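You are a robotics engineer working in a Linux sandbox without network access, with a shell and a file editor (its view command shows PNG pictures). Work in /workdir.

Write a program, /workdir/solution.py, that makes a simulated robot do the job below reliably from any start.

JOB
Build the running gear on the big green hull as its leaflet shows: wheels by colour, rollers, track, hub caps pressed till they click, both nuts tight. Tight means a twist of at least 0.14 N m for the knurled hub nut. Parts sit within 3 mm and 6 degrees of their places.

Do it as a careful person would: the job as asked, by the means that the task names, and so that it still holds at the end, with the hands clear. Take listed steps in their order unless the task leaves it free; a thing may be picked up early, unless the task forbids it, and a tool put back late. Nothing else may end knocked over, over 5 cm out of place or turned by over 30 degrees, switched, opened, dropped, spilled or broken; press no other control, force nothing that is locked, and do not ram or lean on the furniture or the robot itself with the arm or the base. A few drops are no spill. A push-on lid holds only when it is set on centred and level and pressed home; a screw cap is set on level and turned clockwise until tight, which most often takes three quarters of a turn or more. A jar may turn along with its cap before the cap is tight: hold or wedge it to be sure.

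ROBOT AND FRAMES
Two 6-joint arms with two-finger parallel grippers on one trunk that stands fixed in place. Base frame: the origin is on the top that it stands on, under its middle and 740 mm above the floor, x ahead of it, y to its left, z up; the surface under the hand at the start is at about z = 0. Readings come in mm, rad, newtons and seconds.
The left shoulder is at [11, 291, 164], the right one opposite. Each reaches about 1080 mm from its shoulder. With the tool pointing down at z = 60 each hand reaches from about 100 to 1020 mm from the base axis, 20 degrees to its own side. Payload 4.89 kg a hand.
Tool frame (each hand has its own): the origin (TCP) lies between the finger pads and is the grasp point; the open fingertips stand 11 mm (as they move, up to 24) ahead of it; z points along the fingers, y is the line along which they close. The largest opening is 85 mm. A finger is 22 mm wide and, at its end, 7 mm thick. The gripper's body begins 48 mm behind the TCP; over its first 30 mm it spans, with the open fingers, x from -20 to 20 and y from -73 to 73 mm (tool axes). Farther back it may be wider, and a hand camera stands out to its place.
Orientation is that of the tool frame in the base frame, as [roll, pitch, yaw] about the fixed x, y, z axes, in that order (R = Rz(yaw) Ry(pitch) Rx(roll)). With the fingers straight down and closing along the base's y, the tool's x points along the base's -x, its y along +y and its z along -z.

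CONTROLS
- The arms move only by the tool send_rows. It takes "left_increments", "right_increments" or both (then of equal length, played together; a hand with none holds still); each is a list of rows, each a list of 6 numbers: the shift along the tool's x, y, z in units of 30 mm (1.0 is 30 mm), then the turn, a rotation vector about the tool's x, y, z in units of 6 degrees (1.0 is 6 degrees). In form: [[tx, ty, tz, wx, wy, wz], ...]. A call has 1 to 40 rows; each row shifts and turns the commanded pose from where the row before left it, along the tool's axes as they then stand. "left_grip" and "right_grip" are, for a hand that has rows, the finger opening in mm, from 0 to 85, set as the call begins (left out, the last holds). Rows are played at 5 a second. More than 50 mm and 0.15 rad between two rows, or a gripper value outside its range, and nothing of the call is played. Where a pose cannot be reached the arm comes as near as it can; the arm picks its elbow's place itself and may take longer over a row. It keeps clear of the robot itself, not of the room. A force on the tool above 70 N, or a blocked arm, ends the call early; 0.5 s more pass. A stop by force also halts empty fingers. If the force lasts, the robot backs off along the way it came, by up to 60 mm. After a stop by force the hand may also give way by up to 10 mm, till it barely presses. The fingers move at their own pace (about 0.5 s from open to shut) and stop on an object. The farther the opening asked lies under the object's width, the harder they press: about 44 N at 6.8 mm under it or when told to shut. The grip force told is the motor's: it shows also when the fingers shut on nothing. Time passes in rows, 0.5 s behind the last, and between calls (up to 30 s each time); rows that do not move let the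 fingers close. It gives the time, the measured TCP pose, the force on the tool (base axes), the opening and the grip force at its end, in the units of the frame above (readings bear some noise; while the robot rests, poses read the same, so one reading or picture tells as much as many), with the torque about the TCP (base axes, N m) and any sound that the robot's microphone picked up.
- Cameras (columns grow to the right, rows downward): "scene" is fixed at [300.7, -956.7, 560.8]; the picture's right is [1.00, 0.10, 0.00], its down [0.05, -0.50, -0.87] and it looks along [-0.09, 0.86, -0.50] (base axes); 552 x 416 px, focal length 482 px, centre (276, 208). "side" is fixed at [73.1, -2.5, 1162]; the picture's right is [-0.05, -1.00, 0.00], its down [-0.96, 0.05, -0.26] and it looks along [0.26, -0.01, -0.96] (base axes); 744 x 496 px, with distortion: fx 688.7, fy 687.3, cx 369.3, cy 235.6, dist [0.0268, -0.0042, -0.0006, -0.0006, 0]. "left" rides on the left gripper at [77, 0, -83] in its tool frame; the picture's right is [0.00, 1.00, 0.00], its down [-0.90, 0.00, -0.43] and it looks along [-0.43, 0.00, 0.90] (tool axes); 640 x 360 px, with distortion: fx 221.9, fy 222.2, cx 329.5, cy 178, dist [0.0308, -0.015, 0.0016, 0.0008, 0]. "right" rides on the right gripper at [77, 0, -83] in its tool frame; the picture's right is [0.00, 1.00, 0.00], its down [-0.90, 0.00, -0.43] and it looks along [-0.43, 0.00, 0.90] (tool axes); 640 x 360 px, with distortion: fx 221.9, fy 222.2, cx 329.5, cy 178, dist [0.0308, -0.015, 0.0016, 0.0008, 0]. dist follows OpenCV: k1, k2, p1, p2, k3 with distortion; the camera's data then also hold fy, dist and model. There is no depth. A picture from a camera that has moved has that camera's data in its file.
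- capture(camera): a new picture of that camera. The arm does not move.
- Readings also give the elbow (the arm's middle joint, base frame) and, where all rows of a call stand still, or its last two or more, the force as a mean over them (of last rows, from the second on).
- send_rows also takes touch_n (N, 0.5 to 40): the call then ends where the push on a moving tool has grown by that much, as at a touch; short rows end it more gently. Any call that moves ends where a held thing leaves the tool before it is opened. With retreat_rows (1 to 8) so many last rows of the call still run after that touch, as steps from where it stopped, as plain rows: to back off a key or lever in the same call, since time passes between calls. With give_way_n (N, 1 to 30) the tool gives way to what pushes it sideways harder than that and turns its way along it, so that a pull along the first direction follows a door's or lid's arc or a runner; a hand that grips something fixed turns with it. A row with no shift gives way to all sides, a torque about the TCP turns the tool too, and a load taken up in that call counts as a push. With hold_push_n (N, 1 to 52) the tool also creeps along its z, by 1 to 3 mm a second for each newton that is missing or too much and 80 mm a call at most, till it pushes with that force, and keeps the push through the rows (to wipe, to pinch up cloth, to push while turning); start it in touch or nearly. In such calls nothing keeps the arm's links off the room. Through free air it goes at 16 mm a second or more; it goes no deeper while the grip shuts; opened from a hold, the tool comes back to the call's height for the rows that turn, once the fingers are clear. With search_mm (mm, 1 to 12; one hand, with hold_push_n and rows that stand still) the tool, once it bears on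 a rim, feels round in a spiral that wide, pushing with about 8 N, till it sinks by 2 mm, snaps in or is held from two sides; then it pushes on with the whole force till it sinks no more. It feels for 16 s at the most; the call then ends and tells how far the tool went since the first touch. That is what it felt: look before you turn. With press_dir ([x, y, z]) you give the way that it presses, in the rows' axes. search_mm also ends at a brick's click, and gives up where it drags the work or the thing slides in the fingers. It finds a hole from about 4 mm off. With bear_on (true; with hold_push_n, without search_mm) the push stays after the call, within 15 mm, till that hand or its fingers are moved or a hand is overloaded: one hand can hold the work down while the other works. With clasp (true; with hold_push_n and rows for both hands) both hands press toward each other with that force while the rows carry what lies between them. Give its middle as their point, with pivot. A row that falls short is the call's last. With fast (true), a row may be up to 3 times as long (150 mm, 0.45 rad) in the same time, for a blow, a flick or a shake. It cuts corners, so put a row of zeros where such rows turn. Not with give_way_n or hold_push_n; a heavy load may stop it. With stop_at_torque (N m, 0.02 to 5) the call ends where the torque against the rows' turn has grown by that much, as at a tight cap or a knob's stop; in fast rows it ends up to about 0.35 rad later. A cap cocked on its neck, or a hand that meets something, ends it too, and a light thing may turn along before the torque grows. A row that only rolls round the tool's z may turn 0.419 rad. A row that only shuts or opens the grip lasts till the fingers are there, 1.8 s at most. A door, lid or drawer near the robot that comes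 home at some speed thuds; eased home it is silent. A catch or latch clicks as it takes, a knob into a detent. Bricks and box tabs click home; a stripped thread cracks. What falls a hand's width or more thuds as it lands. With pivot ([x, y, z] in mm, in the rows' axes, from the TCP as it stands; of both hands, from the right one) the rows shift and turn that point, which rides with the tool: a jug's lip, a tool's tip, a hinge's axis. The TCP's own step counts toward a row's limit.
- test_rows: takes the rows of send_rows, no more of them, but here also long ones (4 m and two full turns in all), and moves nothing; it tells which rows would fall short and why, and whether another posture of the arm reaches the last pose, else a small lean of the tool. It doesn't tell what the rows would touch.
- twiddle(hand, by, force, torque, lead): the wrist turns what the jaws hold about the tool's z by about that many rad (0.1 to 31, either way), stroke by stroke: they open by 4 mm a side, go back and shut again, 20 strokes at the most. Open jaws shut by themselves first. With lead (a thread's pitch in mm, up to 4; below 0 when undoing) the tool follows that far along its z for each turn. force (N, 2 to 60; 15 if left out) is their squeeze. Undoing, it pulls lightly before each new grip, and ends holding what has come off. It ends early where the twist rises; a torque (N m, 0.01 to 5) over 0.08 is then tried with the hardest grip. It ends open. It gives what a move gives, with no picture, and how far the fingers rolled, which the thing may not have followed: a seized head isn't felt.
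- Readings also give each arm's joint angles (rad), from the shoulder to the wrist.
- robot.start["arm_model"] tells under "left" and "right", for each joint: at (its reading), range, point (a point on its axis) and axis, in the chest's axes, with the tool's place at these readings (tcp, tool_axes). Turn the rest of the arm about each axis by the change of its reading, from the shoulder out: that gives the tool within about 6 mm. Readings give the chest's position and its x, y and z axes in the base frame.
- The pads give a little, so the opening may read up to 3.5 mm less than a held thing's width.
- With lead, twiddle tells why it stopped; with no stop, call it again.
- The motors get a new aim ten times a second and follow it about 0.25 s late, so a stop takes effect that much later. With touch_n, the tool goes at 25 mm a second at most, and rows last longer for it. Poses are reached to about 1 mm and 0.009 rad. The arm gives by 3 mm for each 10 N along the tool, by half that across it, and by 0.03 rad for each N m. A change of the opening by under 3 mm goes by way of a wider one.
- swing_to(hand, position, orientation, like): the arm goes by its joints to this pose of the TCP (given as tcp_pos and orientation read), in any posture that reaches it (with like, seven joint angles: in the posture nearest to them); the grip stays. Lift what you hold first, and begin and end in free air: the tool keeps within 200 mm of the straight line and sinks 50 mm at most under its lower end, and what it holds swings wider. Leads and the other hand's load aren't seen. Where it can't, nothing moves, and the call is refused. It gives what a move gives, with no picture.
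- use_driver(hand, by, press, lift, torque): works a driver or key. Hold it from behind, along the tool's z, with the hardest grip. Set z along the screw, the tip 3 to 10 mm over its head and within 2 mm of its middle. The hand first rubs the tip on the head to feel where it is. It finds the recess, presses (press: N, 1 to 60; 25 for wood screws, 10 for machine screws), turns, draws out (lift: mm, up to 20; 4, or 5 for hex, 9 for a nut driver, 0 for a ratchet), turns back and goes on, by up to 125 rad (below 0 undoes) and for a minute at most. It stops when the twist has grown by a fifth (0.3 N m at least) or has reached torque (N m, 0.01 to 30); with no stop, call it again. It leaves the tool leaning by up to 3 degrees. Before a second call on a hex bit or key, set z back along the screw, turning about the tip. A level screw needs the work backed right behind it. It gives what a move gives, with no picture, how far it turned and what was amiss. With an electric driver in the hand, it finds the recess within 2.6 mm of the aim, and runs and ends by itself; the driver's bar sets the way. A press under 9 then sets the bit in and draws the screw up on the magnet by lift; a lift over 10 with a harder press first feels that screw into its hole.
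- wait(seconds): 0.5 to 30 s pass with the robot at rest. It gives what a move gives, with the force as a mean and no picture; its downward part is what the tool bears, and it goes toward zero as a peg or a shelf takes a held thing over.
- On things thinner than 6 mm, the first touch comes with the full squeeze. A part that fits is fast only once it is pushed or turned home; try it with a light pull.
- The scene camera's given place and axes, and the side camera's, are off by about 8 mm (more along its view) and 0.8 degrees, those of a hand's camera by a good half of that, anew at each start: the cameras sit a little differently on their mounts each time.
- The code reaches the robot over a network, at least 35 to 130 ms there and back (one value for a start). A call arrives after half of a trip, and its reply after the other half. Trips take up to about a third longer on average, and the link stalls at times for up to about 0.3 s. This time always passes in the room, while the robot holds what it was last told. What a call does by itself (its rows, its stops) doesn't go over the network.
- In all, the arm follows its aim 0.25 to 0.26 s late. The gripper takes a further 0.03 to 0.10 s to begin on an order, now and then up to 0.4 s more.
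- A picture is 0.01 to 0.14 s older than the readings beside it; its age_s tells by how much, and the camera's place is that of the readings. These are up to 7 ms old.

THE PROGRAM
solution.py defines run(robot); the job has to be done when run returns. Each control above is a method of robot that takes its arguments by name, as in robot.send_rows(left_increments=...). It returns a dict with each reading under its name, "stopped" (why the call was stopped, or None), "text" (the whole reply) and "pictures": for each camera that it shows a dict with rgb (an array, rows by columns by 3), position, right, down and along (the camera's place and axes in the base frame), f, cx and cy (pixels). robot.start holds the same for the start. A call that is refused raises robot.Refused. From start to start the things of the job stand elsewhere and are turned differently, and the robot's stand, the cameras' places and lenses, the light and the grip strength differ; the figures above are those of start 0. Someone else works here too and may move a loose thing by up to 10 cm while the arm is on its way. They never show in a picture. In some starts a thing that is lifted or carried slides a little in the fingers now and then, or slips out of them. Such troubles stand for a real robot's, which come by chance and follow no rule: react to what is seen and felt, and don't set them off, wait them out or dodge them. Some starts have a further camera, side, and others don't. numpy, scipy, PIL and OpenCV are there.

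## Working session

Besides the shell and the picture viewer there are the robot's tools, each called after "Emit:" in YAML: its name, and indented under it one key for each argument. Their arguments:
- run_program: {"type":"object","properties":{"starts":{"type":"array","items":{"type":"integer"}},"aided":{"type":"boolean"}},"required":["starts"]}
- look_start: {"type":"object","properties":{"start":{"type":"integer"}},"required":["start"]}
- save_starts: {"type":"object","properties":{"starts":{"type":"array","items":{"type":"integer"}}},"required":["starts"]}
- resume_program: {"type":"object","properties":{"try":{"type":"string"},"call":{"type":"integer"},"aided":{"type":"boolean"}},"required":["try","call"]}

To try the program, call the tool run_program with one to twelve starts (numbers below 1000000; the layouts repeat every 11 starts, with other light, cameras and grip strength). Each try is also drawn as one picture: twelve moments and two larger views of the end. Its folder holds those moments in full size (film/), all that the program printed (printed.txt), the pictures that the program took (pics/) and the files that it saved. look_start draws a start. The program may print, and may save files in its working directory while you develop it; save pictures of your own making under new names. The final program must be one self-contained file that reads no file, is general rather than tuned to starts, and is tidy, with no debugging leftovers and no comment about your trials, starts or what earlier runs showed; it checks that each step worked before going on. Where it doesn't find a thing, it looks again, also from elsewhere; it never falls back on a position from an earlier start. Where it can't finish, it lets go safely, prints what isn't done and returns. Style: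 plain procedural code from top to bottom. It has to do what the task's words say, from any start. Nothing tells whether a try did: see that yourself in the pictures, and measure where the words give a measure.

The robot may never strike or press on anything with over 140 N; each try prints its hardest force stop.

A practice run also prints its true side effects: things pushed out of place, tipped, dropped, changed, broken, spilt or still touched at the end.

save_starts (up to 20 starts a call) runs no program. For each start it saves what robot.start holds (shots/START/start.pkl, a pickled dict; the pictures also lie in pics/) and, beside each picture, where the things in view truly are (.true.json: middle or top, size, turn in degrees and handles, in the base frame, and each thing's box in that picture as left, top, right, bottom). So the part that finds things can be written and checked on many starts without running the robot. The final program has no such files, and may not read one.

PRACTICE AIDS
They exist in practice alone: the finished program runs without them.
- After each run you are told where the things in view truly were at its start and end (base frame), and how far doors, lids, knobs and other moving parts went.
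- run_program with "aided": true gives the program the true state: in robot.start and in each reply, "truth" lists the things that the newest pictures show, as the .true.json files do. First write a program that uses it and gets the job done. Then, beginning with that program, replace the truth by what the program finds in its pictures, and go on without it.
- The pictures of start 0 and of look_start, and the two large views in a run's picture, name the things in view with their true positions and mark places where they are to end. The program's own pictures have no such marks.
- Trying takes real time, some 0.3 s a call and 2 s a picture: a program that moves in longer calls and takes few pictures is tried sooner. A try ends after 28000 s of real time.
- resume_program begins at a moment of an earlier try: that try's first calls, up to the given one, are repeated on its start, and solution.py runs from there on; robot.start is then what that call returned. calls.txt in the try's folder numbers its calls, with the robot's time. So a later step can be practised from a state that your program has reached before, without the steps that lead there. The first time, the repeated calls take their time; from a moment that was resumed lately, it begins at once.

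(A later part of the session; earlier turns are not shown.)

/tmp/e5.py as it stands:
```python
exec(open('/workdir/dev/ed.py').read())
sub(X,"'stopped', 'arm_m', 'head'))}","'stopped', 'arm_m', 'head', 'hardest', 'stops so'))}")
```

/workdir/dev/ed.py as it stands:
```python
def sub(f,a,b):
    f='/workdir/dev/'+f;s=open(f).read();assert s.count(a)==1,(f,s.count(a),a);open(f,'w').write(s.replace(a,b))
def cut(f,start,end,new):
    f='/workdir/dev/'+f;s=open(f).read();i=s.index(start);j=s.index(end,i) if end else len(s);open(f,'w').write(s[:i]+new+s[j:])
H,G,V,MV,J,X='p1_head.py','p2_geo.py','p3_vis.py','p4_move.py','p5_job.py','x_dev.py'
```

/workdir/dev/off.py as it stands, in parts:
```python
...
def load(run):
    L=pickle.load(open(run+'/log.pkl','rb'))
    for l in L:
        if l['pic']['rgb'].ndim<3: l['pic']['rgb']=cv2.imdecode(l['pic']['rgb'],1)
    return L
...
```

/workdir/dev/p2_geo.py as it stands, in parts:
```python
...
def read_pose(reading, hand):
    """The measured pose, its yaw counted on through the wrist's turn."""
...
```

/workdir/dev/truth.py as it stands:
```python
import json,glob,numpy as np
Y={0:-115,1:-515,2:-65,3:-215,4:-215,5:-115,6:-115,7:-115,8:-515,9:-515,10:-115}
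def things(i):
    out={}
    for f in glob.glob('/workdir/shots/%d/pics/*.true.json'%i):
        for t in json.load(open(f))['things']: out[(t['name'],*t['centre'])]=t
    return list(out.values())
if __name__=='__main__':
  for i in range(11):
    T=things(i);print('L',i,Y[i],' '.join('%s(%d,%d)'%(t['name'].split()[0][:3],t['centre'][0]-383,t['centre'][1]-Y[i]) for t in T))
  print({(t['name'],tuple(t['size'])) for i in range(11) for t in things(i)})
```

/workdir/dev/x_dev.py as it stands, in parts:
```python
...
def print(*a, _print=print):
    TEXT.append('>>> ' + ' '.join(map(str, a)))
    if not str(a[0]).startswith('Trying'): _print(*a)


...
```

```bash
cd /workdir && grep -v '   ! ' runs/017_start37/log.txt | grep -B14 -A2 'did not go on' | cut -c1-150; echo ======; grep -v '   ! ' runs/017_start35/log.txt | awk '$3>=18 || /^>>>/' | grep -v ' plan \| set ' | cut -c1-140 | head -70
```

```text
c493 t749 15 cap push F[1.3, -0.8, 16.6] M[-0.03, -0.07, -0.02] g15.9 force=18 foot=170.90 
c494 t750 15 cap push F[0.3, 0.5, 26.9] M[0.06, -0.11, 0.01] g15.9 force=28 foot=168.90 
c498 t753 15 cap over F[-0.5, -0.1, 0.1] M[0.01, -0.02, 0.04] g15.9 dhull=[-0.2  0.1 -0. ] share=0.62 dheld=[ 0.3  0.   0.  -0.  -0.   0. ] met=0.62 
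c500 t756 15 cap set F[1.1, 0.0, -0.1] M[0.02, -0.02, 0.04] g15.9 miss=[-0.3  0.  -0.1  0.2  0.2  0. ] 
c501 t758 15 cap touch F[0.5, 0.1, 1.2] M[0.03, -0.03, 0.03] g15.9 foot=170.15 
c503 t762 15 cap push F[-0.9, -0.3, 15.9] M[0.07, 0.01, 0.0] g15.9 force=18 foot=168.75 
c504 t763 15 cap push F[-1.5, 0.5, 18.7] M[0.05, -0.01, 0.0] g15.9 force=18 foot=168.75 
c505 t765 15 cap push F[-5.1, -0.4, 30.6] M[0.06, 0.02, 0.01] g15.9 force=28 foot=168.65 
c509 t768 15 cap over F[-0.5, -0.2, 0.1] M[0.0, 0.02, -0.02] g15.9 dhull=[-0.  -0.2 -0. ] share=0.63 dheld=[-0.1 -0.   0.1 -0.   0.  -0. ] met=0.65 
c511 t770 15 cap set F[0.2, -0.5, -0.9] M[0.01, 0.0, -0.03] g15.9 miss=[ 0.5 -0.  -0.   0.  -0.  -0.1] 
c512 t773 15 cap touch F[0.0, -0.4, 1.7] M[-0.02, 0.02, 0.0] g15.9 foot=169.16 
c514 t776 15 cap push F[-4.5, -0.4, 16.3] M[-0.04, 0.06, 0.0] g15.9 force=18 foot=168.76 
c515 t778 15 cap push F[-4.2, -1.0, 17.2] M[-0.08, 0.08, 0.02] g15.9 force=18 foot=168.76 
c516 t780 15 cap push F[-6.4, -2.3, 29.4] M[-0.05, 0.06, 0.01] g15.9 force=28 foot=168.76 
>>> Trying again: the cap did not go on.
c517 t781 15 cap trouble F[0.2, -0.3, -0.2] M[0.02, 0.0, -0.03] g15.9  
c521 t787 15 cap put F[-1.0, -0.3, -0.8] M[0.0, 0.02, -0.01] g15.9 foot=-2.94 at=[ 283.4 -234.6    0. ] 
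======
>>> Trying again: the tan wheel slipped out of the fingers.
c579 t825 18  left F[-0.2, 0.1, 0.2] M[-0.02, 0.01, 0.05] g23.8  
c591 t840 18 nut shut F[-0.4, -0.4, -0.7] M[0.01, 0.0, 0.0] g23.8 kind=nut at=[ 379.1 -354.2] ch=[0. 0. 0. 0. 0.] room=13.09 len=60 hand=r 
c596 t847 18 nut over F[-0.4, 0.9, -0.4] M[-0.02, 0.0, 0.0] g23.8 dhull=[-0.1  0.   0. ] share=0.67 dheld=[-0.2 -0.2  0.5  0.  -0.1 -0. ] me
c599 t852 18 nut touch F[0.2, -0.2, 0.5] M[-0.04, 0.02, -0.02] g23.8 foot=177.99 
c600 t855 18 nut turned F[3.3, 0.3, 2.7] M[0.01, 0.08, 0.03] g24.1 foot=177.49 
c601 t859 18 nut pull F[2.4, -0.6, -3.8] M[0.01, -0.07, -0.01] g24.1 foot=177.69 
c601 t859 18 nut done F[2.4, -0.6, -3.8] M[0.01, -0.07, -0.01] g24.1 miss=[  -0.1   -1.1    5.4 -209.9    0.1    0.1] 
c612 t935 18  twiddle F[-0.4, 0.3, 0.1] M[-0.01, -0.01, -0.01] g35.7 z=-3.43 text=None 
c613 t999 18  twiddle F[0.2, -0.1, -1.1] M[0.02, 0.01, 0.0] g35.7 z=-5.03 text=the twist at the wrist rose to the torque asked for 
c614 t1000 19  left F[0.3, -0.7, 0.5] M[0.0, 0.0, 0.02] g35.7  
c624 t1014 19 nut shut F[-0.4, -0.3, -0.8] M[0.01, -0.02, 0.0] g23.6 kind=nut at=[ 538.6 -406.6] ch=[0. 0. 0. 0. 0.] room=13.09 len=60 hand=
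>>> Trying again: the nut slipped out of the fingers.
c628 t1019 19  trouble F[-1.0, -0.4, 0.4] M[0.01, 0.0, -0.01] g0.0  thud
c645 t1045 19 nut shut F[-0.3, 0.5, -0.3] M[-0.01, 0.0, -0.02] g23.8 kind=nut at=[ 380.8 -293.5] ch=[-90.  50.   0.   0.   0.] room=9.66 len
c651 t1059 19 nut put F[0.3, -0.4, 0.1] M[0.0, -0.03, 0.01] g23.8 foot=-0.20 at=[ 283.1 -264.9    0. ] 
c668 t1085 19 nut shut F[0.7, 0.0, -0.8] M[-0.01, 0.01, 0.03] g24.1 kind=nut at=[ 284.2 -264. ] ch=[0. 0. 0. 0. 0.] room=13.09 len=60 hand=r
c673 t1092 19 nut over F[0.6, 0.3, -0.4] M[-0.03, -0.01, -0.03] g24.1 dhull=[0.3 0.6 0.1] share=0.80 dheld=[-0.7 -0.2  0.1 -0.  -0.2 -0. ] m
c675 t1096 19 nut touch F[-0.5, 0.0, -1.2] M[0.0, 0.02, -0.03] g24.1 foot=172.48 
c676 t1100 19 nut turned F[0.0, 0.1, 3.3] M[0.01, -0.01, -0.01] g24.1 foot=171.78 
c677 t1103 19 nut pull F[-0.8, -0.1, -0.4] M[-0.04, -0.02, -0.03] g24.1 foot=188.78 
c681 t1111 19 nut over F[-1.2, 0.1, -0.8] M[0.01, 0.0, 0.01] g24.1 dhull=[-0.4  0.4 -0.2] share=0.79 dheld=[-0.3 -0.1  0.2 -0.  -0.1 -0. ] m
c687 t1119 19 nut touch F[0.5, 0.9, -0.2] M[-0.04, -0.01, -0.05] g24.1 foot=172.19 
c688 t1122 19 nut turned F[1.8, -3.2, 4.5] M[-0.01, -0.04, 0.03] g24.1 foot=171.59 
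c689 t1126 19 nut pull F[2.2, -2.3, -1.4] M[-0.1, -0.08, 0.03] g24.1 foot=178.29 
c693 t1134 19 nut over F[0.3, 0.4, -0.1] M[0.01, -0.02, -0.04] g24.1 dhull=[ 0.2 -0.1 -0. ] share=0.87 dheld=[-0.1  0.   0.   0.  -0.2 -0. ]
c699 t1142 19 nut touch F[-0.4, 1.2, 0.9] M[0.03, 0.04, 0.01] g24.1 foot=178.67 
c700 t1146 19 nut turned F[-1.1, 0.6, 4.3] M[0.04, 0.0, -0.01] g24.1 foot=171.47 
c701 t1149 19 nut pull F[0.0, 0.6, -0.4] M[0.01, 0.0, 0.0] g24.1 foot=187.47 
>>> Trying again: the nut did not go on.
c702 t1150 19 nut trouble F[-0.4, -0.6, 0.0] M[-0.02, -0.01, -0.01] g24.1  
c706 t1161 19 nut put F[-0.2, -0.2, -0.4] M[-0.01, -0.04, -0.02] g24.1 foot=-0.63 at=[ 283.1 -244.9    0. ] 
c716 t1177 19 nut shut F[-0.1, -0.1, -0.3] M[0.02, 0.02, 0.02] g23.3 kind=nut at=[ 283.4 -244.9] ch=[0. 0. 0. 0. 0.] room=13.09 len=60 hand=
c721 t1185 19 nut over F[0.1, -0.1, -0.7] M[-0.04, 0.01, 0.01] g23.3 dhull=[ 0.2 -0.1 -0.1] share=0.78 dheld=[-0.  -0.2  0.2  0.  -0.2 -0. ]
c724 t1189 19 nut touch F[0.0, 1.1, 0.0] M[0.0, -0.02, 0.04] g23.3 foot=172.43 
c725 t1193 19 nut turned F[2.8, -3.5, 3.6] M[-0.1, -0.05, 0.02] g23.3 foot=171.93 
c726 t1197 19 nut pull F[0.0, -0.4, -0.1] M[-0.02, 0.03, -0.01] g23.3 foot=180.03 
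c730 t1204 19 nut over F[-0.7, -0.4, -0.8] M[-0.01, -0.02, 0.02] g23.3 dhull=[-0.1  0.1  0.1] share=0.73 dheld=[-0.3 -0.   0.2  0.  -0.2 -0.
c733 t1209 19 nut touch F[0.9, 0.4, 0.2] M[-0.01, 0.03, 0.0] g23.3 foot=172.20 
c734 t1212 19 nut turned F[1.6, -1.0, 1.5] M[-0.06, -0.11, -0.01] g23.3 foot=171.80 
c735 t1216 19 nut pull F[2.3, -3.1, -1.8] M[-0.07, -0.03, -0.02] g23.3 foot=178.40 
c739 t1224 19 nut over F[0.0, -0.4, 0.1] M[0.0, -0.01, -0.02] g23.3 dhull=[ 0.3  0.1 -0.1] share=0.79 dheld=[ 0.  -0.   0.   0.  -0.1 -0. ] 
c743 t1230 19 nut touch F[-0.6, -0.3, 0.0] M[-0.01, 0.02, 0.02] g23.3 foot=173.16 
c744 t1234 19 nut turned F[5.2, -3.8, 2.1] M[-0.14, -0.08, 0.02] g23.3 foot=171.76 
c745 t1238 19 nut pull F[2.7, -3.2, -0.8] M[-0.12, -0.08, 0.0] g23.3 foot=175.86 
>>> Trying again: the nut did not go on.
c746 t1239 19 nut trouble F[0.2, -0.4, -0.4] M[-0.01, 0.0, -0.01] g23.3  
c750 t1250 19 nut put F[-0.3, 0.0, -0.6] M[-0.02, 0.0, 0.01] g23.3 foot=-0.44 at=[ 283.1 -244.9    0. ] 
c762 t1268 19 nut shut F[-0.1, 0.2, -0.7] M[0.03, -0.02, 0.01] g24.0 kind=nut at=[ 284.2 -245.3] ch=[0. 0. 0. 0. 0.] room=13.09 len=60 hand=
c767 t1276 19 nut over F[0.3, 0.7, -0.8] M[-0.03, -0.01, -0.01] g24.0 dhull=[-0.3  0.1  0. ] share=0.78 dheld=[-0.4 -0.3  0.1 -0.  -0.1 -0. 
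c772 t1282 19 nut touch F[-1.4, 1.0, -0.2] M[0.01, 0.02, -0.03] g24.0 foot=178.67 
c773 t1286 19 nut turned F[-1.3, -3.3, 3.8] M[-0.13, 0.07, 0.04] g24.0 foot=171.77 
c774 t1290 19 nut pull F[-0.5, -0.7, -0.1] M[0.02, -0.04, 0.01] g24.0 foot=187.17 
c778 t1297 19 nut over F[-0.2, -0.7, 0.0] M[0.03, -0.02, 0.02] g24.0 dhull=[-0.1 -0.1  0. ] share=0.78 dheld=[-0.2  0.   0.2  0.  -0.2 -0. ]
c784 t1305 19 nut touch F[-1.9, 0.2, -0.4] M[-0.05, 0.02, -0.01] g24.0 foot=178.37 
c785 t1309 19 nut turned F[-0.2, -2.7, 3.1] M[-0.02, 0.02, 0.01] g24.0 foot=171.57 
c786 t1312 19 nut pull F[0.3, -0.6, -0.8] M[-0.02, -0.02, -0.02] g24.0 foot=185.67 
c790 t1320 19 nut over F[0.0, 0.3, -0.1] M[0.0, 0.03, 0.0] g24.0 dhull=[-0.1  0.4 -0. ] share=0.79 dheld=[-0.2  0.   0.1  0.  -0.2 -0. ] met
c794 t1326 19 nut touch F[-0.1, 0.2, 1.4] M[0.03, -0.02, -0.01] g24.0 foot=179.12 
c795 t1329 19 nut turned F[2.4, -4.4, 3.1] M[-0.08, -0.05, 0.02] g24.0 foot=171.22 
c796 t1333 19 nut pull F[-0.1, 0.4, -0.3] M[-0.01, 0.01, -0.05] g24.0 foot=181.52 
>>> Trying again: the nut did not go on.
c797 t1334 19 nut trouble F[0.8, -0.1, -0.3] M[-0.01, 0.01, -0.01] g24.0  
c801 t1345 19 nut put F[0.4, 0.1, 0.5] M[-0.02, -0.01, 0.01] g24.0 foot=-1.28 at=[ 283.1 -244.9    0. ] 
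c811 t1361 19 nut shut F[-0.5, 0.5, -0.3] M[0.01, 0.02, 0.0] g24.0 kind=nut at=[ 286.1 -244.3] ch=[0. 0. 0. 0. 0.] room=13.09 len=60 hand=r 
c816 t1368 19 nut over F[1.2, -0.2, -1.0] M[0.01, -0.02, -0.02] g24.0 dhull=[ 0.1 -0.3 -0. ] share=0.81 dheld=[-0.4 -0.2  0.1  0.  -0.1 -0. 
c821 t1376 19 nut touch F[-0.1, 1.0, 0.3] M[-0.01, -0.01, 0.02] g24.0 foot=173.18 
c822 t1379 19 nut turned F[0.5, -0.7, 3.3] M[-0.02, 0.0, -0.01] g24.0 foot=171.88 
c823 t1383 19 nut pull F[-0.2, 0.0, -1.2] M[0.01, 0.01, -0.01] g24.0 foot=186.58 
c827 t1390 19 nut over F[0.3, 0.1, 0.0] M[0.0, -0.01, -0.01] g24.0 dhull=[ 0.1 -0.5 -0. ] share=0.80 dheld=[-0.2 -0.   0.2  0.  -0.1 -0. ] m
```

```bash
cd /workdir && cat > dev/t52.py <<'E'
import sys,pickle,glob,numpy as np,collections,re
exec(open('/workdir/dev/off.py').read());np.set_printoptions(precision=0)
for d in sorted(glob.glob('/workdir/runs/01[237]_*')):
    try: calls=pickle.load(open(d+'/calls.pkl','rb'))
    except Exception as e: calls=None
    L=[l for l in open(d+'/log.txt').read().split('\n') if '   ! ' not in l]
    for i,l in enumerate(L):
        if 'slipped' in l:
            n=int(L[i+1].split()[0][1:]) if L[i+1].startswith('c') else -1
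            prev=[x for x in L[:i] if ' shut ' in x][-1]; n0=int(prev.split()[0][1:]); t0=prev.split()[1]
            s=''
            if calls:
                c=[c for c in calls if c[0]<=n][-1]; b=[c for c in calls if c[0]<=n][-2]
                h='left' if 'left_increments' in c[2] else 'right'
                s='%s->%s rows %d %s'%(read_pose(b[3],h)[:3],read_pose(c[3],h)[:3],len(c[2].get(h+'_increments',[])),c[3].get('heard',''))
                s+=' dt %.1f'%(c[3]['time']-float(t0[1:]))
            print(d[-11:],l.split('the ')[1].split(' slipped')[0],n-n0,s,'|',L[-4][:40] if L[-4].startswith('>>>') else L[-3][:40])
E
python3 dev/t52.py | cut -c1-170
```

```text
012_start18 track 3 [ 280. -114.   30.]->[ 280. -114.   91.] rows 6  dt 3.6 | hull [ 383.3 -115.2    0. ] bench [ 383.
013_start22 nut 5 [ 518. -444.   86.]->[400.  57. 230.] rows 40 thud, thud dt 7.3 | >>> Not fitted: roller, nut.
013_start23 green wheel 6 [ 150. -183.   90.]->[ 378. -364.  281.] rows 24 thud dt 6.4 | >>> Not fitted: nut.
013_start30 nut 15 [ 405. -342.  205.]->[ 405. -341.  231.] rows 3  dt 26.9 | >>> Not fitted: nut.
017_start35 tan wheel 2 [456. 357.  29.]->[456. 356.  90.] rows 6  dt 2.5 | >>> Not fitted: nut.
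017_start35 nut 4 [ 539. -406.   87.]->[ 353. -340.  190.] rows 22 thud dt 4.6 | >>> Not fitted: nut.
017_start35 nut 2 [ 285. -245.   26.]->[ 283. -246.   87.] rows 6  dt 1.8 | >>> Not fitted: nut.
017_start36 nut 4 [ 476. -465.   82.]->[ 285. -571.   69.] rows 27  dt 8.8 | >>> The running gear is built.
017_start37 idler 5 [636.  89.  89.]->[622.  77. 282.] rows 16  dt 4.1 | >>> The running gear is built.
017_start38 track 6 [206. -86.  89.]->[ 322. -104.  236.] rows 11 thud dt 5.9 | >>> The running gear is built.
017_start38 cap 4 [ 254. -480.   87.]->[ 383. -241.  228.] rows 13 thud dt 5.2 | >>> The running gear is built.
017_start42 nut 5 [ 465. -787.   87.]->[ 291. -362.  226.] rows 28 thud dt 7.9 | >>> The running gear is built.
017_start42 nut 2 [ 520. -784.   27.]->[ 520. -783.  128.] rows 9  dt 2.6 | >>> The running gear is built.
```

```bash
cd /workdir && for s in 39 42; do echo == $s; grep -v '   ! ' runs/017_start$s/log.txt | awk '$3>=18 || /^>>>/' | grep -v ' plan \| set \| over \| done ' | sed 's/ M\[[^]]*\]//' | cut -c1-112 | head -52; done
```

```text
== 39
c578 t824 18  left F[0.0, 0.5, 0.0] g23.9  
c587 t836 18 nut shut F[0.0, 0.6, 0.2] g24.1 kind=nut at=[ 516.3 -400.1] ch=[10.  0.  0.  0.  0.] room=11.99 len
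c598 t852 18 nut touch F[-0.6, -0.2, 0.0] g24.1 foot=177.92 
c599 t855 18 nut turned F[2.7, -0.2, 3.7] g24.1 foot=177.22 
c600 t859 18 nut pull F[1.8, 0.8, -3.6] g24.1 foot=177.32 
c610 t933 18  twiddle F[0.1, 0.4, -0.5] g36.0 z=-2.73 text=None 
c611 t996 18  twiddle F[0.7, 0.5, 0.5] g36.3 z=-4.83 text=the twist at the wrist rose to the torque asked for 
c612 t998 19  left F[-0.4, -0.1, 0.8] g36.3  
c624 t1013 19 nut shut F[0.2, -0.2, -0.1] g23.9 kind=nut at=[ 450.3 -411.8] ch=[0. 0. 0. 0. 0.] room=13.09 len=6
c635 t1028 19 nut touch F[0.3, -0.9, 0.1] g23.9 foot=179.17 
c636 t1032 19 nut turned F[0.2, 0.6, 3.3] g23.9 foot=179.27 
c637 t1036 19 nut pull F[-0.1, 0.4, 0.7] g23.9 foot=196.67 
c643 t1046 19 nut touch F[-0.3, -0.1, 0.1] g23.4 foot=179.03 
c644 t1050 19 nut turned F[-0.6, -0.1, 3.3] g23.4 foot=179.03 
c645 t1054 19 nut pull F[0.8, -0.5, 0.0] g23.4 foot=196.53 
c652 t1066 19 nut touch F[0.6, -0.3, 0.9] g23.4 foot=178.94 
c653 t1069 19 nut turned F[-1.0, 1.8, 2.9] g23.4 foot=178.94 
c654 t1073 19 nut pull F[0.1, 0.5, 0.1] g23.4 foot=196.54 
>>> Trying again: the nut did not go on.
c655 t1074 19 nut trouble F[0.1, -0.7, -0.6] g23.4  
c660 t1087 19 nut put F[-0.7, -0.3, 0.4] g24.0 foot=0.64 at=[ 282.6 -274.6    0. ] 
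c675 t1108 19 nut shut F[-0.8, -0.1, 0.0] g23.9 kind=nut at=[ 283.4 -274.3] ch=[0. 0. 0. 0. 0.] room=13.09 len=6
c684 t1122 19 nut touch F[0.7, 0.4, 0.0] g23.9 foot=179.12 
c685 t1125 19 nut turned F[-0.6, 0.1, 4.2] g23.9 foot=179.12 
c686 t1129 19 nut pull F[-0.3, 0.4, -0.1] g23.9 foot=196.82 
c696 t1145 19 nut touch F[-0.7, -0.4, 0.0] g23.9 foot=178.85 
c697 t1148 19 nut turned F[0.3, 1.4, 2.9] g23.9 foot=178.75 
c698 t1152 19 nut pull F[0.6, -0.2, -1.2] g23.9 foot=196.05 
c706 t1166 19 nut touch F[0.6, 0.6, 1.0] g23.9 foot=178.88 
c707 t1169 19 nut turned F[1.2, 0.8, 3.5] g23.9 foot=178.78 
c708 t1173 19 nut pull F[0.6, 0.5, -0.9] g23.9 foot=195.98 
>>> Trying again: the nut did not go on.
c709 t1174 19 nut trouble F[-0.8, 1.0, -0.4] g23.9  
c715 t1188 19 nut put F[0.4, 0.4, -0.6] g23.9 foot=-1.02 at=[ 282.6 -274.6    0. ] 
c731 t1208 19 nut shut F[0.7, -1.2, 0.0] g23.9 kind=nut at=[ 285.4 -275.7] ch=[0. 0. 0. 0. 0.] room=13.09 len=60
c740 t1221 19 nut touch F[0.5, 0.5, 0.6] g23.9 foot=179.62 
c741 t1225 19 nut turned F[-0.4, 0.1, 6.1] g23.9 foot=179.72 
c742 t1229 19 nut pull F[0.8, 0.3, -0.6] g23.9 foot=197.92 
c750 t1242 19 nut touch F[0.9, -0.2, -0.3] g23.9 foot=179.40 
c751 t1245 19 nut turned F[-0.7, 0.1, 3.6] g23.9 foot=179.40 
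c752 t1249 19 nut pull F[-0.2, -0.4, -0.4] g23.9 foot=196.60 
c762 t1265 19 nut touch F[-0.2, -0.3, -0.5] g23.9 foot=179.04 
c763 t1268 19 nut turned F[-0.3, -0.2, 3.5] g23.9 foot=179.14 
c764 t1272 19 nut pull F[0.2, 0.8, -0.3] g23.9 foot=196.84 
>>> Trying again: the nut did not go on.
c765 t1273 19 nut trouble F[-0.3, 0.6, 0.5] g23.9  
c770 t1286 19 nut put F[-1.0, 0.2, -0.4] g23.9 foot=1.34 at=[ 282.6 -274.6    0. ] 
c786 t1310 19 nut shut F[-0.9, -0.6, 0.4] g24.2 kind=nut at=[ 283.1 -275. ] ch=[0. 0. 0. 0. 0.] room=13.09 len=6
c797 t1325 19 nut touch F[-1.2, -0.3, 0.4] g24.2 foot=179.44 
c798 t1329 19 nut turned F[0.5, 0.3, 4.1] g24.2 foot=179.44 
c799 t1332 19 nut pull F[-0.4, -1.0, -1.0] g24.2 foot=196.54 
c809 t1348 19 nut touch F[0.1, -1.3, 0.8] g24.2 foot=178.89 
== 42
>>> Trying again: the fingers did not close on the dark wheel.
c324 test: right hand would fall short: row 4, 5, 6, 7 (row 4: the arm would meet the robot's body; short by 4.0
c494 t724 18  left F[0.4, 0.9, -0.7] g24.2  
c503 t736 18 nut shut F[-0.1, 1.0, -0.9] g23.6 kind=nut at=[ 464.8 -787.8] ch=[0. 0. 0. 0. 0.] room=13.09 len=60
>>> Trying again: the nut slipped out of the fingers.
c508 t744 18  trouble F[-0.8, -0.5, -0.1] g0.1  thud
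c519 t761 18 nut shut F[-0.1, -0.6, 0.1] g24.0 kind=nut at=[ 520.6 -783.6] ch=[20.  0.  0.  0.  0.] room=10.72 l
>>> Trying again: the nut slipped out of the fingers.
c521 t764 18  trouble F[-0.2, -0.1, -0.2] g0.0  
c540 t786 18 nut shut F[0.4, -0.3, 0.4] g23.7 kind=nut at=[ 516.2 -768.2] ch=[ 10. -10.   0.   0.   0.] room=11.
c548 t799 18 nut put F[0.1, 1.0, -0.1] g23.7 foot=-0.50 at=[ 282.6 -774.8    0. ] 
c557 t812 18 nut shut F[-0.5, -0.2, -0.1] g23.5 kind=nut at=[ 282.4 -774.7] ch=[0. 0. 0. 0. 0.] room=13.09 len=6
c564 t823 18 nut touch F[0.8, 0.7, -0.3] g23.5 foot=177.93 
c565 t826 18 nut turned F[2.3, 3.3, 1.8] g23.5 foot=176.93 
c566 t830 18 nut pull F[2.1, 0.9, -3.2] g23.5 foot=177.03 
c574 t903 18  twiddle F[0.2, -0.3, 0.6] g36.0 z=-3.93 text=None 
c575 t983 18  twiddle F[-0.3, 1.0, -0.5] g36.8 z=-6.53 text=None 
c576 t1043 18  twiddle F[-0.6, 0.2, -0.1] g36.0 z=-7.63 text=None 
c577 t1119 18  twiddle F[-0.5, -0.4, 0.3] g36.0 z=-7.33 text=the twist at the wrist rose to the torque asked for
c578 t1120 19  left F[0.5, -0.4, 0.0] g36.0  
c588 t1137 19 nut shut F[0.1, -0.5, -0.2] g23.4 kind=nut at=[ 293.5 -474.6] ch=[-110.   20.    0.    0.    0.] r
c598 t1153 19 nut put F[-0.1, -0.2, -0.5] g24.1 foot=2.90 at=[ 282.6 -574.8    0. ] 
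c606 t1165 19 nut shut F[-0.6, -0.3, -0.1] g24.0 kind=nut at=[ 282.2 -574.9] ch=[0. 0. 0. 0. 0.] room=13.09 len=
c618 t1181 19 nut touch F[-1.0, 0.3, -0.1] g24.0 foot=179.48 
c619 t1185 19 nut turned F[0.6, 0.1, 3.5] g24.0 foot=179.28 
c620 t1189 19 nut pull F[-0.8, -0.4, 0.4] g24.0 foot=197.28 
c626 t1200 19 nut touch F[-0.1, -0.5, -0.1] g24.0 foot=179.05 
c627 t1203 19 nut turned F[-1.1, 1.0, 3.9] g24.0 foot=178.85 
c628 t1207 19 nut pull F[0.2, 0.0, 0.0] g24.0 foot=197.25 
c638 t1223 19 nut touch F[0.0, 0.2, 0.2] g24.0 foot=178.96 
c639 t1227 19 nut turned F[0.6, -0.3, 1.4] g24.0 foot=178.56 
c640 t1230 19 nut pull F[0.2, 0.2, -0.8] g24.0 foot=197.46 
>>> Trying again: the nut did not go on.
c641 t1231 19 nut trouble F[-0.2, -0.1, -0.5] g24.0  
c645 t1242 19 nut put F[0.4, 0.1, 0.1] g24.0 foot=-1.94 at=[ 282.6 -694.8    0. ] 
c657 t1259 19 nut shut F[-0.2, -0.2, 0.2] g23.6 kind=nut at=[ 283.  -695.8] ch=[0. 0. 0. 0. 0.] room=13.09 len=6
c667 t1273 19 nut touch F[-0.5, 0.1, -0.3] g23.6 foot=179.18 
c668 t1276 19 nut turned F[-0.8, 0.9, 3.2] g23.6 foot=179.18 
c669 t1280 19 nut pull F[0.4, 0.5, -0.1] g23.6 foot=197.18 
c678 t1296 19 nut touch F[0.3, -0.3, 0.7] g23.6 foot=177.58 
c679 t1299 19 nut turned F[0.0, 0.0, 3.2] g23.6 foot=176.78 
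c680 t1303 19 nut pull F[0.5, -1.2, -3.0] g23.6 foot=176.78 
c685 t1373 19  twiddle F[-0.4, 0.3, 0.3] g35.8 z=-3.43 text=None 
c686 t1445 19  twiddle F[0.1, 0.9, -0.4] g36.8 z=-6.03 text=the twist at the wrist rose to the torque asked for 
c687 t1446 20  left F[-0.4, -0.5, -0.2] g36.8  
>>> The running gear is built.
hull [ 384.8 -514.8   -0.7] bench [ 382.6 -514.8   -0. ]
real 3779 cpu 124 {'test_rows': 120, 'send_rows': 1546, 'capture': 205, 'twiddle': 1678}
```

```bash
cd /workdir; grep -l 'nut search' runs/*/log.txt | head -20; grep -h 'nut search' runs/*/log.txt | sed 's/ M\[[^]]*\]//' | cut -c1-110 | head -20; cat dev/e5.py | head -60
```

```text
def run(robot):
    job = dict(robot=Spy(robot), now=robot.start, hand='right', heard='', mounts={}, hull=None, bench=None, fitted=[], loose=[], held=None, exit=None, blocked=[])
    JOB.update(n=0, t0=0, real={}); out = open('probe.txt', 'w')
    P = lambda *a: out.write(' '.join(map(str, a)) + '\n')
    try:
        survey(job)
        for where, pitch, roll, force, pull in (((517, -444), 0, 0, 3, (0, 30)), ((517, -414), 55, 0, 3, (0, -30)), ((517, -444), 0, 40, 6, (0, 30)), ((270, -403), 45, 0, 3, (0, -30)),
                                                ((318, 162), 45, 0, 3, (-30, 0)), ((448, -438), 30, 0, 3, (0, -30)), ((433, -383), 0, 0, 2, (0, -30))):
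            th = min(job['loose'], key=lambda t: np.linalg.norm(t['at'][:2] - where)); top = SHAPES[SHAPE_OF[th['kind']]][-1][2]
            ch = all_of(np.arange(-180, 200, 10), [pitch], [roll]); poses = np.c_[np.zeros((len(ch), 3)), ch]; ax = tool_axes(poses)
            low = -np.sign(np.round(ax[:, 2, :2], 3)) * [11, 7]
            poses[:, :3] = th['at'] + [0, 0, top + 12] - np.einsum('kij,kj->ki', ax, np.c_[low, np.full(len(ch), fingertip(0))])
            room = np.minimum(clearance(job, 'right', raised(poses, -9), 0, th), clearance(job, 'right', raised(poses, -9) + [*pull, 0, 0, 0, 0], 0, th))
            k = (np.minimum(room, 20) - abs(ch[:, 0]) / 200).argmax(); pose = poses[k]
            if not travel(job, raised(pose, 40), 0): P('no way', th['kind'], room[k]); continue
            glide(job, pose, 10); settle(job, pose, .7); lower(job, 16, 3, 2); a = pose_now(job)
            push(job, force, rows_along(np.linspace(a, a + [*pull, 0, 0, 0, 0], 11)) + STILL * 2); b = pose_now(job); F = job['now']['right_ft_force']
            JOB['tag'] = 'drag'; look(job)
            glide(job, raised(b, 60), 10, grip=50); at = th['at'].copy(); JOB['tag'] = 'after'; parts = note_parts(job, look(job))
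            P(th['kind'], pitch, roll, force, 'yaw', pose[3], 'touch', (a - pose)[2].round(1), 'hand', (b - a)[:3], F, [(p['kind'], p['at'] - at, round(p['match'], 2)) for p in parts if np.linalg.norm(p['at'] - at) < 50])
    except Exception:
        P(traceback.format_exc())
    out.close(); pickle.dump(LOG, open('log.pkl', 'wb')); pickle.dump(JOB.get('calls'), open('calls.pkl', 'wb'))
```

```bash
cd /workdir && cat dev/p3_vis.py | sed -n 1,260p
```

```text
# ---------------------------------------------------------------- cameras

def mounted(view, mount):
    """The view with its camera set on the tool; mount corrects the camera's turn (mrad) and place."""
    axes, fingers = tool_axes(view['pose']), gripper_balls(view['gap'])
    return dict(view, mount=mount, place=view['pose'][:3] + axes @ (CAMERA_PLACE + mount[3:]),
                axes=axes @ CAMERA_AXES @ Rotation.from_rotvec(mount[:3] / 1000).as_matrix(),
                robot=np.vstack([placed(view['pose'][None], fingers[fingers[:, 0] < 20])[0], *view['arms']]))


def make_view(picture, reading, hand, mount):
    lens = np.array([[picture['f'], 0, picture['cx'] - .5], [0, picture.get('fy', picture['f']), picture['cy'] - .5],
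                     [0, 0, 1]])
    pose, other = read_pose(reading, hand), read_pose(reading, OTHER[hand])
    arms = [arm_balls(hand, pose[None])[1][0], *(balls[0] for balls in arm_balls(OTHER[hand], other[None])[:2])]
    return mounted(dict(rgb=picture['rgb'], soft=cv2.GaussianBlur(np.sqrt(np.float32(picture['rgb'])), (0, 0), .6),
                        lens=lens, dist=np.array(picture.get('dist', np.zeros(5)), float), pose=pose, arms=arms,
                        gap=min(reading[hand + '_finger_gap'], 85)), mount)


def project(view, points):
    seen = (np.asarray(points, float) - view['place']) @ view['axes']
    depth = np.maximum(seen[..., 2], 1e-6)
    x, y = seen[..., 0] / depth, seen[..., 1] / depth
    r = np.minimum(x * x + y * y, 3.5)
    k1, k2, p1, p2 = view['dist'][:4]
    stretch = 1 + k1 * r + k2 * r * r
    bent = np.stack([x * stretch + 2 * p1 * x * y + p2 * (r + 2 * x * x),
                     y * stretch + p1 * (r + 2 * y * y) + 2 * p2 * x * y], -1)
    bent[r >= 3.5] = -9
    return bent * np.diag(view['lens'])[:2] + view['lens'][:2, 2]


def in_picture(view, pixels, border):
    return ((pixels > border) & (pixels < np.array(view['rgb'].shape[1::-1]) - 1 - border)).all(-1)


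def sight_lines(view, pixels):
    flat = cv2.undistortPointsIter(np.float64(pixels).reshape(-1, 1, 2), view['lens'], view['dist'], None, None,
                                   (3, 30, 1e-8)).reshape(-1, 2)
    return np.c_[flat, np.ones(len(flat))]


def sample(image, pixels):
    pixels = np.float32(pixels)
    return cv2.remap(image, pixels[..., 0], pixels[..., 1], cv2.INTER_LINEAR)


def behind_blocks(blocks, eye, points, margin):
    hidden = np.zeros(len(points), bool)
    for block in blocks:
        shear = np.array([[1, 0, 0], [0, 1, 0], [-block[6], 0, 1]])
        start, ray = eye @ shear, (points - eye) @ shear + 1e-9
        a, b = (block[0:6:2] - margin - start) / ray, (block[1:6:2] + margin - start) / ray
        hidden |= np.maximum(np.minimum(a, b).max(1), 0) < np.minimum(np.maximum(a, b).min(1), 1)
    return hidden


def behind_balls(balls, eye, points, margin):
    rays, centres = np.float32(unit(points - eye)), balls[:, :3] - eye
    far = np.linalg.norm(centres, axis=1)
    cones = np.sqrt(np.maximum(far ** 2 - (balls[:, 3] + margin) ** 2, 1)) / far
    return ((rays @ np.float32(unit(centres)).T > np.float32(cones))
            & (far < np.linalg.norm(points - eye, axis=1)[:, None])).any(1)


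def behind_posts(posts, eye, points, margin):
    posts, ray = np.reshape(posts, (-1, 5)), (points - eye)[:, None] + 1e-9
    a, b = (posts[:, 3] - margin - eye[2]) / ray[..., 2], (posts[:, 4] + margin - eye[2]) / ray[..., 2]
    first, last = np.minimum(a, b), np.minimum(np.maximum(a, b), 1)
    axis = posts[:, :2] - eye[:2]
    nearest = np.clip((axis * ray[..., :2]).sum(2) / (ray[..., :2] ** 2).sum(2), first, last)
    apart = np.linalg.norm(nearest[..., None] * ray[..., :2] - axis, axis=2)
    return ((first < last) & (apart < posts[:, 2] + margin)).any(1)


def behind_furniture(job, eye, points, margin):
    hidden = behind_blocks(CAMERA_POST, eye, points, margin)
    for frame, blocks in ((job['hull'], HULL_BLOCKS), (job['bench'], BENCH_BLOCKS)):
        hidden |= behind_blocks(blocks, to_frame(frame, eye), to_frame(frame, points), margin)
    return hidden


def calibrate(views):
    """The camera's mount that best agrees with the features matched between views; None if they are too few."""
    sift, features = cv2.SIFT_create(1500, contrastThreshold=.012, enable_precise_upscale=True), []
    for view in views:
        keys, marks = sift.detectAndCompute(cv2.cvtColor(view['rgb'], cv2.COLOR_RGB2GRAY), None)
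        lines = sight_lines(view, [key.pt for key in keys])
        free = ~behind_balls(view['robot'], view['place'], view['place'] + 300 * lines @ view['axes'].T, 8)
        features.append((lines[free], np.sqrt(marks[free] / marks[free].sum(1, keepdims=True))))
    pairs = []
    for a in range(len(views)):
        for b in range(a):
            if np.linalg.norm(views[a]['place'] - views[b]['place']) > 60:
                alike = features[a][1] @ features[b][1].T
                mate = alike.argmax(1)
                second, first = (1.000001 - np.partition(alike, -2, axis=1)[:, -2:]).T
                for i in np.nonzero((alike.argmax(0)[mate] == np.arange(len(mate))) & (first < .64 * second))[0]:
                    pairs.append([a, b, *features[a][0][i], *features[b][0][mate[i]]])

    def off_line(mount, pairs):
        places = poses[:, :3] + tool_axes(poses) @ (CAMERA_PLACE + mount[3:])
        axes = tool_axes(poses) @ CAMERA_AXES @ Rotation.from_rotvec(mount[:3] / 1000).as_matrix()
        a, b = pairs[:, :2].T.astype(int)
        u, w = np.einsum('nij,nj->ni', axes[a], pairs[:, 2:5]), np.einsum('nij,nj->ni', axes[b], pairs[:, 5:8])
        base = places[b] - places[a]
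        slopes = np.c_[np.einsum('nji,nj->ni', axes[a], np.cross(w, base))[:, :2],
                       np.einsum('nji,nj->ni', axes[b], np.cross(base, u))[:, :2]]
        return views[0]['lens'][0, 0] * (base * np.cross(u, w)).sum(1) / np.linalg.norm(slopes, axis=1)

    mount, pairs, poses = np.zeros(6), np.array(pairs), np.array([view['pose'] for view in views])
    for scale in (4, 1.5, .6, .3):
        pairs = pairs[abs(off_line(mount, pairs)) < 5 * scale] if len(pairs) else pairs
        if len(pairs) < 200:
            return None
        mount = least_squares(off_line, mount, args=(pairs,), loss='cauchy', f_scale=scale).x
    return mount


# ---------------------------------------------------------------- fitting outlines to pictures

def circle_edge(centre, radius, angles):
    c, s = np.cos(angles), np.sin(angles)
    return np.c_[centre + radius * np.c_[c, s, 0 * c], -s, c, 0 * c]


def straight_edge(a, b, count):
    a, b = np.array(a, float), np.array(b, float)
    return np.c_[a + (b - a) * ((np.arange(count) + .5) / count)[:, None], np.tile(unit(b - a), (count, 1))]


def round_edges(shape, at, eye):
    """Points and directions along the rims and flanks that an upright round thing shows from the eye."""
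    away = at[:2] - eye[:2]
    heading, far, edges = np.arctan2(away[1], away[0]), np.linalg.norm(away), []
    for radius, height, side in RIMS[shape]:
        angles = np.linspace(0, 2 * np.pi, int(8 + 3 * radius), endpoint=False)
        shown = side * (radius + far * np.cos(angles)) >= 0
        edges.append(circle_edge(at + [0, 0, height], radius, heading + angles[shown]))
    if shape in SHAPES and far > 40:
        radius, low, high = SHAPES[shape][-1]
        for angle in heading + np.array([1, -1]) * np.arccos(-radius / far):
            foot = at + radius * np.array([np.cos(angle), np.sin(angle), 0])
            edges.append(straight_edge(foot + [0, 0, low + 1], foot + [0, 0, high - 2], int(high / 2.5)))
    return np.vstack(edges)


def find_edges(view, edges, reach):
    """Looks across each expected edge: where the picture's edge lies, its normal and how much to trust it."""
    pixels = project(view, edges[:, :3])
    along = unit(project(view, edges[:, :3] + .1 * edges[:, 3:]) - pixels)
    normal, steps = along[:, ::-1] * [-1, 1], np.arange(-reach - 1, reach + 1.01, .25)
    grid = pixels[:, None] + steps[:, None] * normal[:, None]
    profile = sum(sample(view['soft'], grid + k * along[:, None]) for k in (-1, 0, 1)) / 3
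    slope, steps = np.linalg.norm(profile[:, 4:] - profile[:, :-4], axis=2), steps[2:-2]
    peak = (slope[:, 1:-1] >= slope[:, :-2]) & (slope[:, 1:-1] >= slope[:, 2:])
    best, rows = (slope[:, 1:-1] * peak / (1 + (steps[1:-1] / reach) ** 2)).argmax(1) + 1, np.arange(len(edges))
    around = np.clip(best[:, None] + np.arange(-4, 5), 0, len(steps) - 1)
    weight = np.maximum(slope[rows[:, None], around] - .6 * slope[rows, best, None], 1e-9)
    shift = (weight * steps[around]).sum(1) / weight.sum(1)
    return pixels + shift[:, None] * normal, normal, np.minimum(slope[rows, best] / .8, 1) * peak[rows, best - 1]


def in_sight(view, edges):
    keep = in_picture(view, project(view, edges[:, :3]), 6)
    return edges[keep & ~behind_balls(view['robot'], view['place'], edges[:, :3], 2)]


def fit_outline(sights, move, spread, reaches):
    """Fits the shift that move(shift, points) applies to the edges of sights, [(view, edges)].

    spread is how large each number of the shift may be expected to be.  Returns the shift and the share of the
    edges that were met in the pictures.
    """
    sights, shift = [(view, edges) for view, edges in sights if len(edges) > 5], np.zeros(len(spread))
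    if not sights:
        return shift, 0

    def look(edges, view, reach):
        points = move(shift, edges[:, :3])
        return find_edges(view, np.c_[points, move(shift, edges[:, :3] + edges[:, 3:]) - points], reach)

    def misses(trial):
        return np.concatenate([((project(view, move(trial, edges[:, :3])) - pixels) * normal).sum(1)
                               for (view, edges), (pixels, normal, _) in zip(sights, found)])

    def cost(trial):
        miss = misses(trial) / (.15 * reach + .15)
        return np.r_[np.sqrt(trust) * miss / (1 + miss * miss) ** .35, trial / np.array(spread)]

    for reach in reaches:
        found = [look(edges, view, reach) for view, edges in sights]
        trust = np.concatenate([f[2] for f in found])
        shift = least_squares(lambda x: cost(x - 1), shift + 1, method='lm', max_nfev=60).x - 1
    return shift, np.mean((abs(misses(shift)) < .8) & (trust > .3))


def slide_about(pivot):
    """A move for fit_outline: along x and y, and about the upright through the pivot."""
    def move(shift, points):
        return to_base(np.r_[pivot[:2] + shift[:2], shift[2]], points - [*pivot[:2], 0])
    return move


# ---------------------------------------------------------------- finding the hull

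def spot_hull(view):
    """The hull's frame, roughly, from the green top of its side, and how well it matches."""
    step = 3.
    xs, ys = np.arange(200, 650, step), np.arange(-950, 500, step)
    grid = np.dstack([*np.meshgrid(xs, ys, indexing='ij'), np.full((len(xs), len(ys)), HULL_TOP)])
    light = np.log(cv2.GaussianBlur(view['rgb'], (0, 0), .8).astype(np.float32) + 8)
    green = light[..., 1] - (light[..., 0] + light[..., 2]) / 2
    green = sample(np.clip((green - np.median(green)) / .08, 0, 1), project(view, grid))
    best = (-1, None)
    for yaw in np.arange(-20, 21, 1.):
        inside = np.zeros((81, 161), np.uint8)
        outline = to_base(np.array([0, 0, yaw]), HULL_OUTLINE) / step + [40, 80]
        cv2.fillPoly(inside, [np.int32(np.round(outline[:, ::-1] * 16))], 1, shift=4)
        rim = cv2.dilate(inside, np.ones((11, 11))) - inside
        match = cv2.filter2D(green, -1, np.float32(inside / inside.sum() - rim / rim.sum()), borderType=0)
        i, j = np.unravel_index(match.argmax(), match.shape)
        if match[i, j] > best[0]:
            best = (match[i, j], np.array([xs[i], ys[j], yaw]))
    return best[1], best[0]


def hull_edges(job, view):
    """The edges of the hull and of the round parts on it that this view should show."""
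    eye = view['place']
    corners = to_base(job['hull'], np.c_[HULL_OUTLINE, np.full(len(HULL_OUTLINE), HULL_TOP)])
    edges = [straight_edge(corners[0], corners[-1], 80), straight_edge(corners[0], corners[1], 8),
             straight_edge(corners[-2], corners[-1], 8)]
    for shape, places in (('axle', ROAD_AXLES + END_AXLES), ('pin', ROLLER_PINS)):
        edges += [round_edges(shape, to_base(job['hull'], [*place, 0]), eye) for place in places]
    edges += [thing_edges(at_home(job, step), view) for step in job['fitted'] if step[0] != 'track']
    edges = in_sight(view, np.vstack(edges))
    return edges[~behind_posts(hull_posts(job), eye, edges[:, :3], -.5)]


def fit_hull(job, views, reaches):
    """The hull's frame as these views show it, and the share of its edges that they confirm."""
    sights = [(view, hull_edges(job, view)) for view in views]
    shift, share = fit_outline(sights, slide_about(job['hull']), [2, 2, .5], reaches)
    return job['hull'] + shift, share


def place_hull(job, views, enough):
    """Fits the hull from ever farther starts round its present frame, until the share that is met is enough."""
    best = (job['hull'], 0)
    for shift in sorted(all_of(range(-8, 9, 4), range(-8, 9, 4), [0]), key=np.linalg.norm):
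        fit = fit_hull(dict(job, hull=job['hull'] + shift), views, (3, 1.5, 1.5))
        best = max(best, fit, key=lambda fit: fit[1])
        if best[1] > enough:
            break
    return best


# ---------------------------------------------------------------- finding loose parts
```

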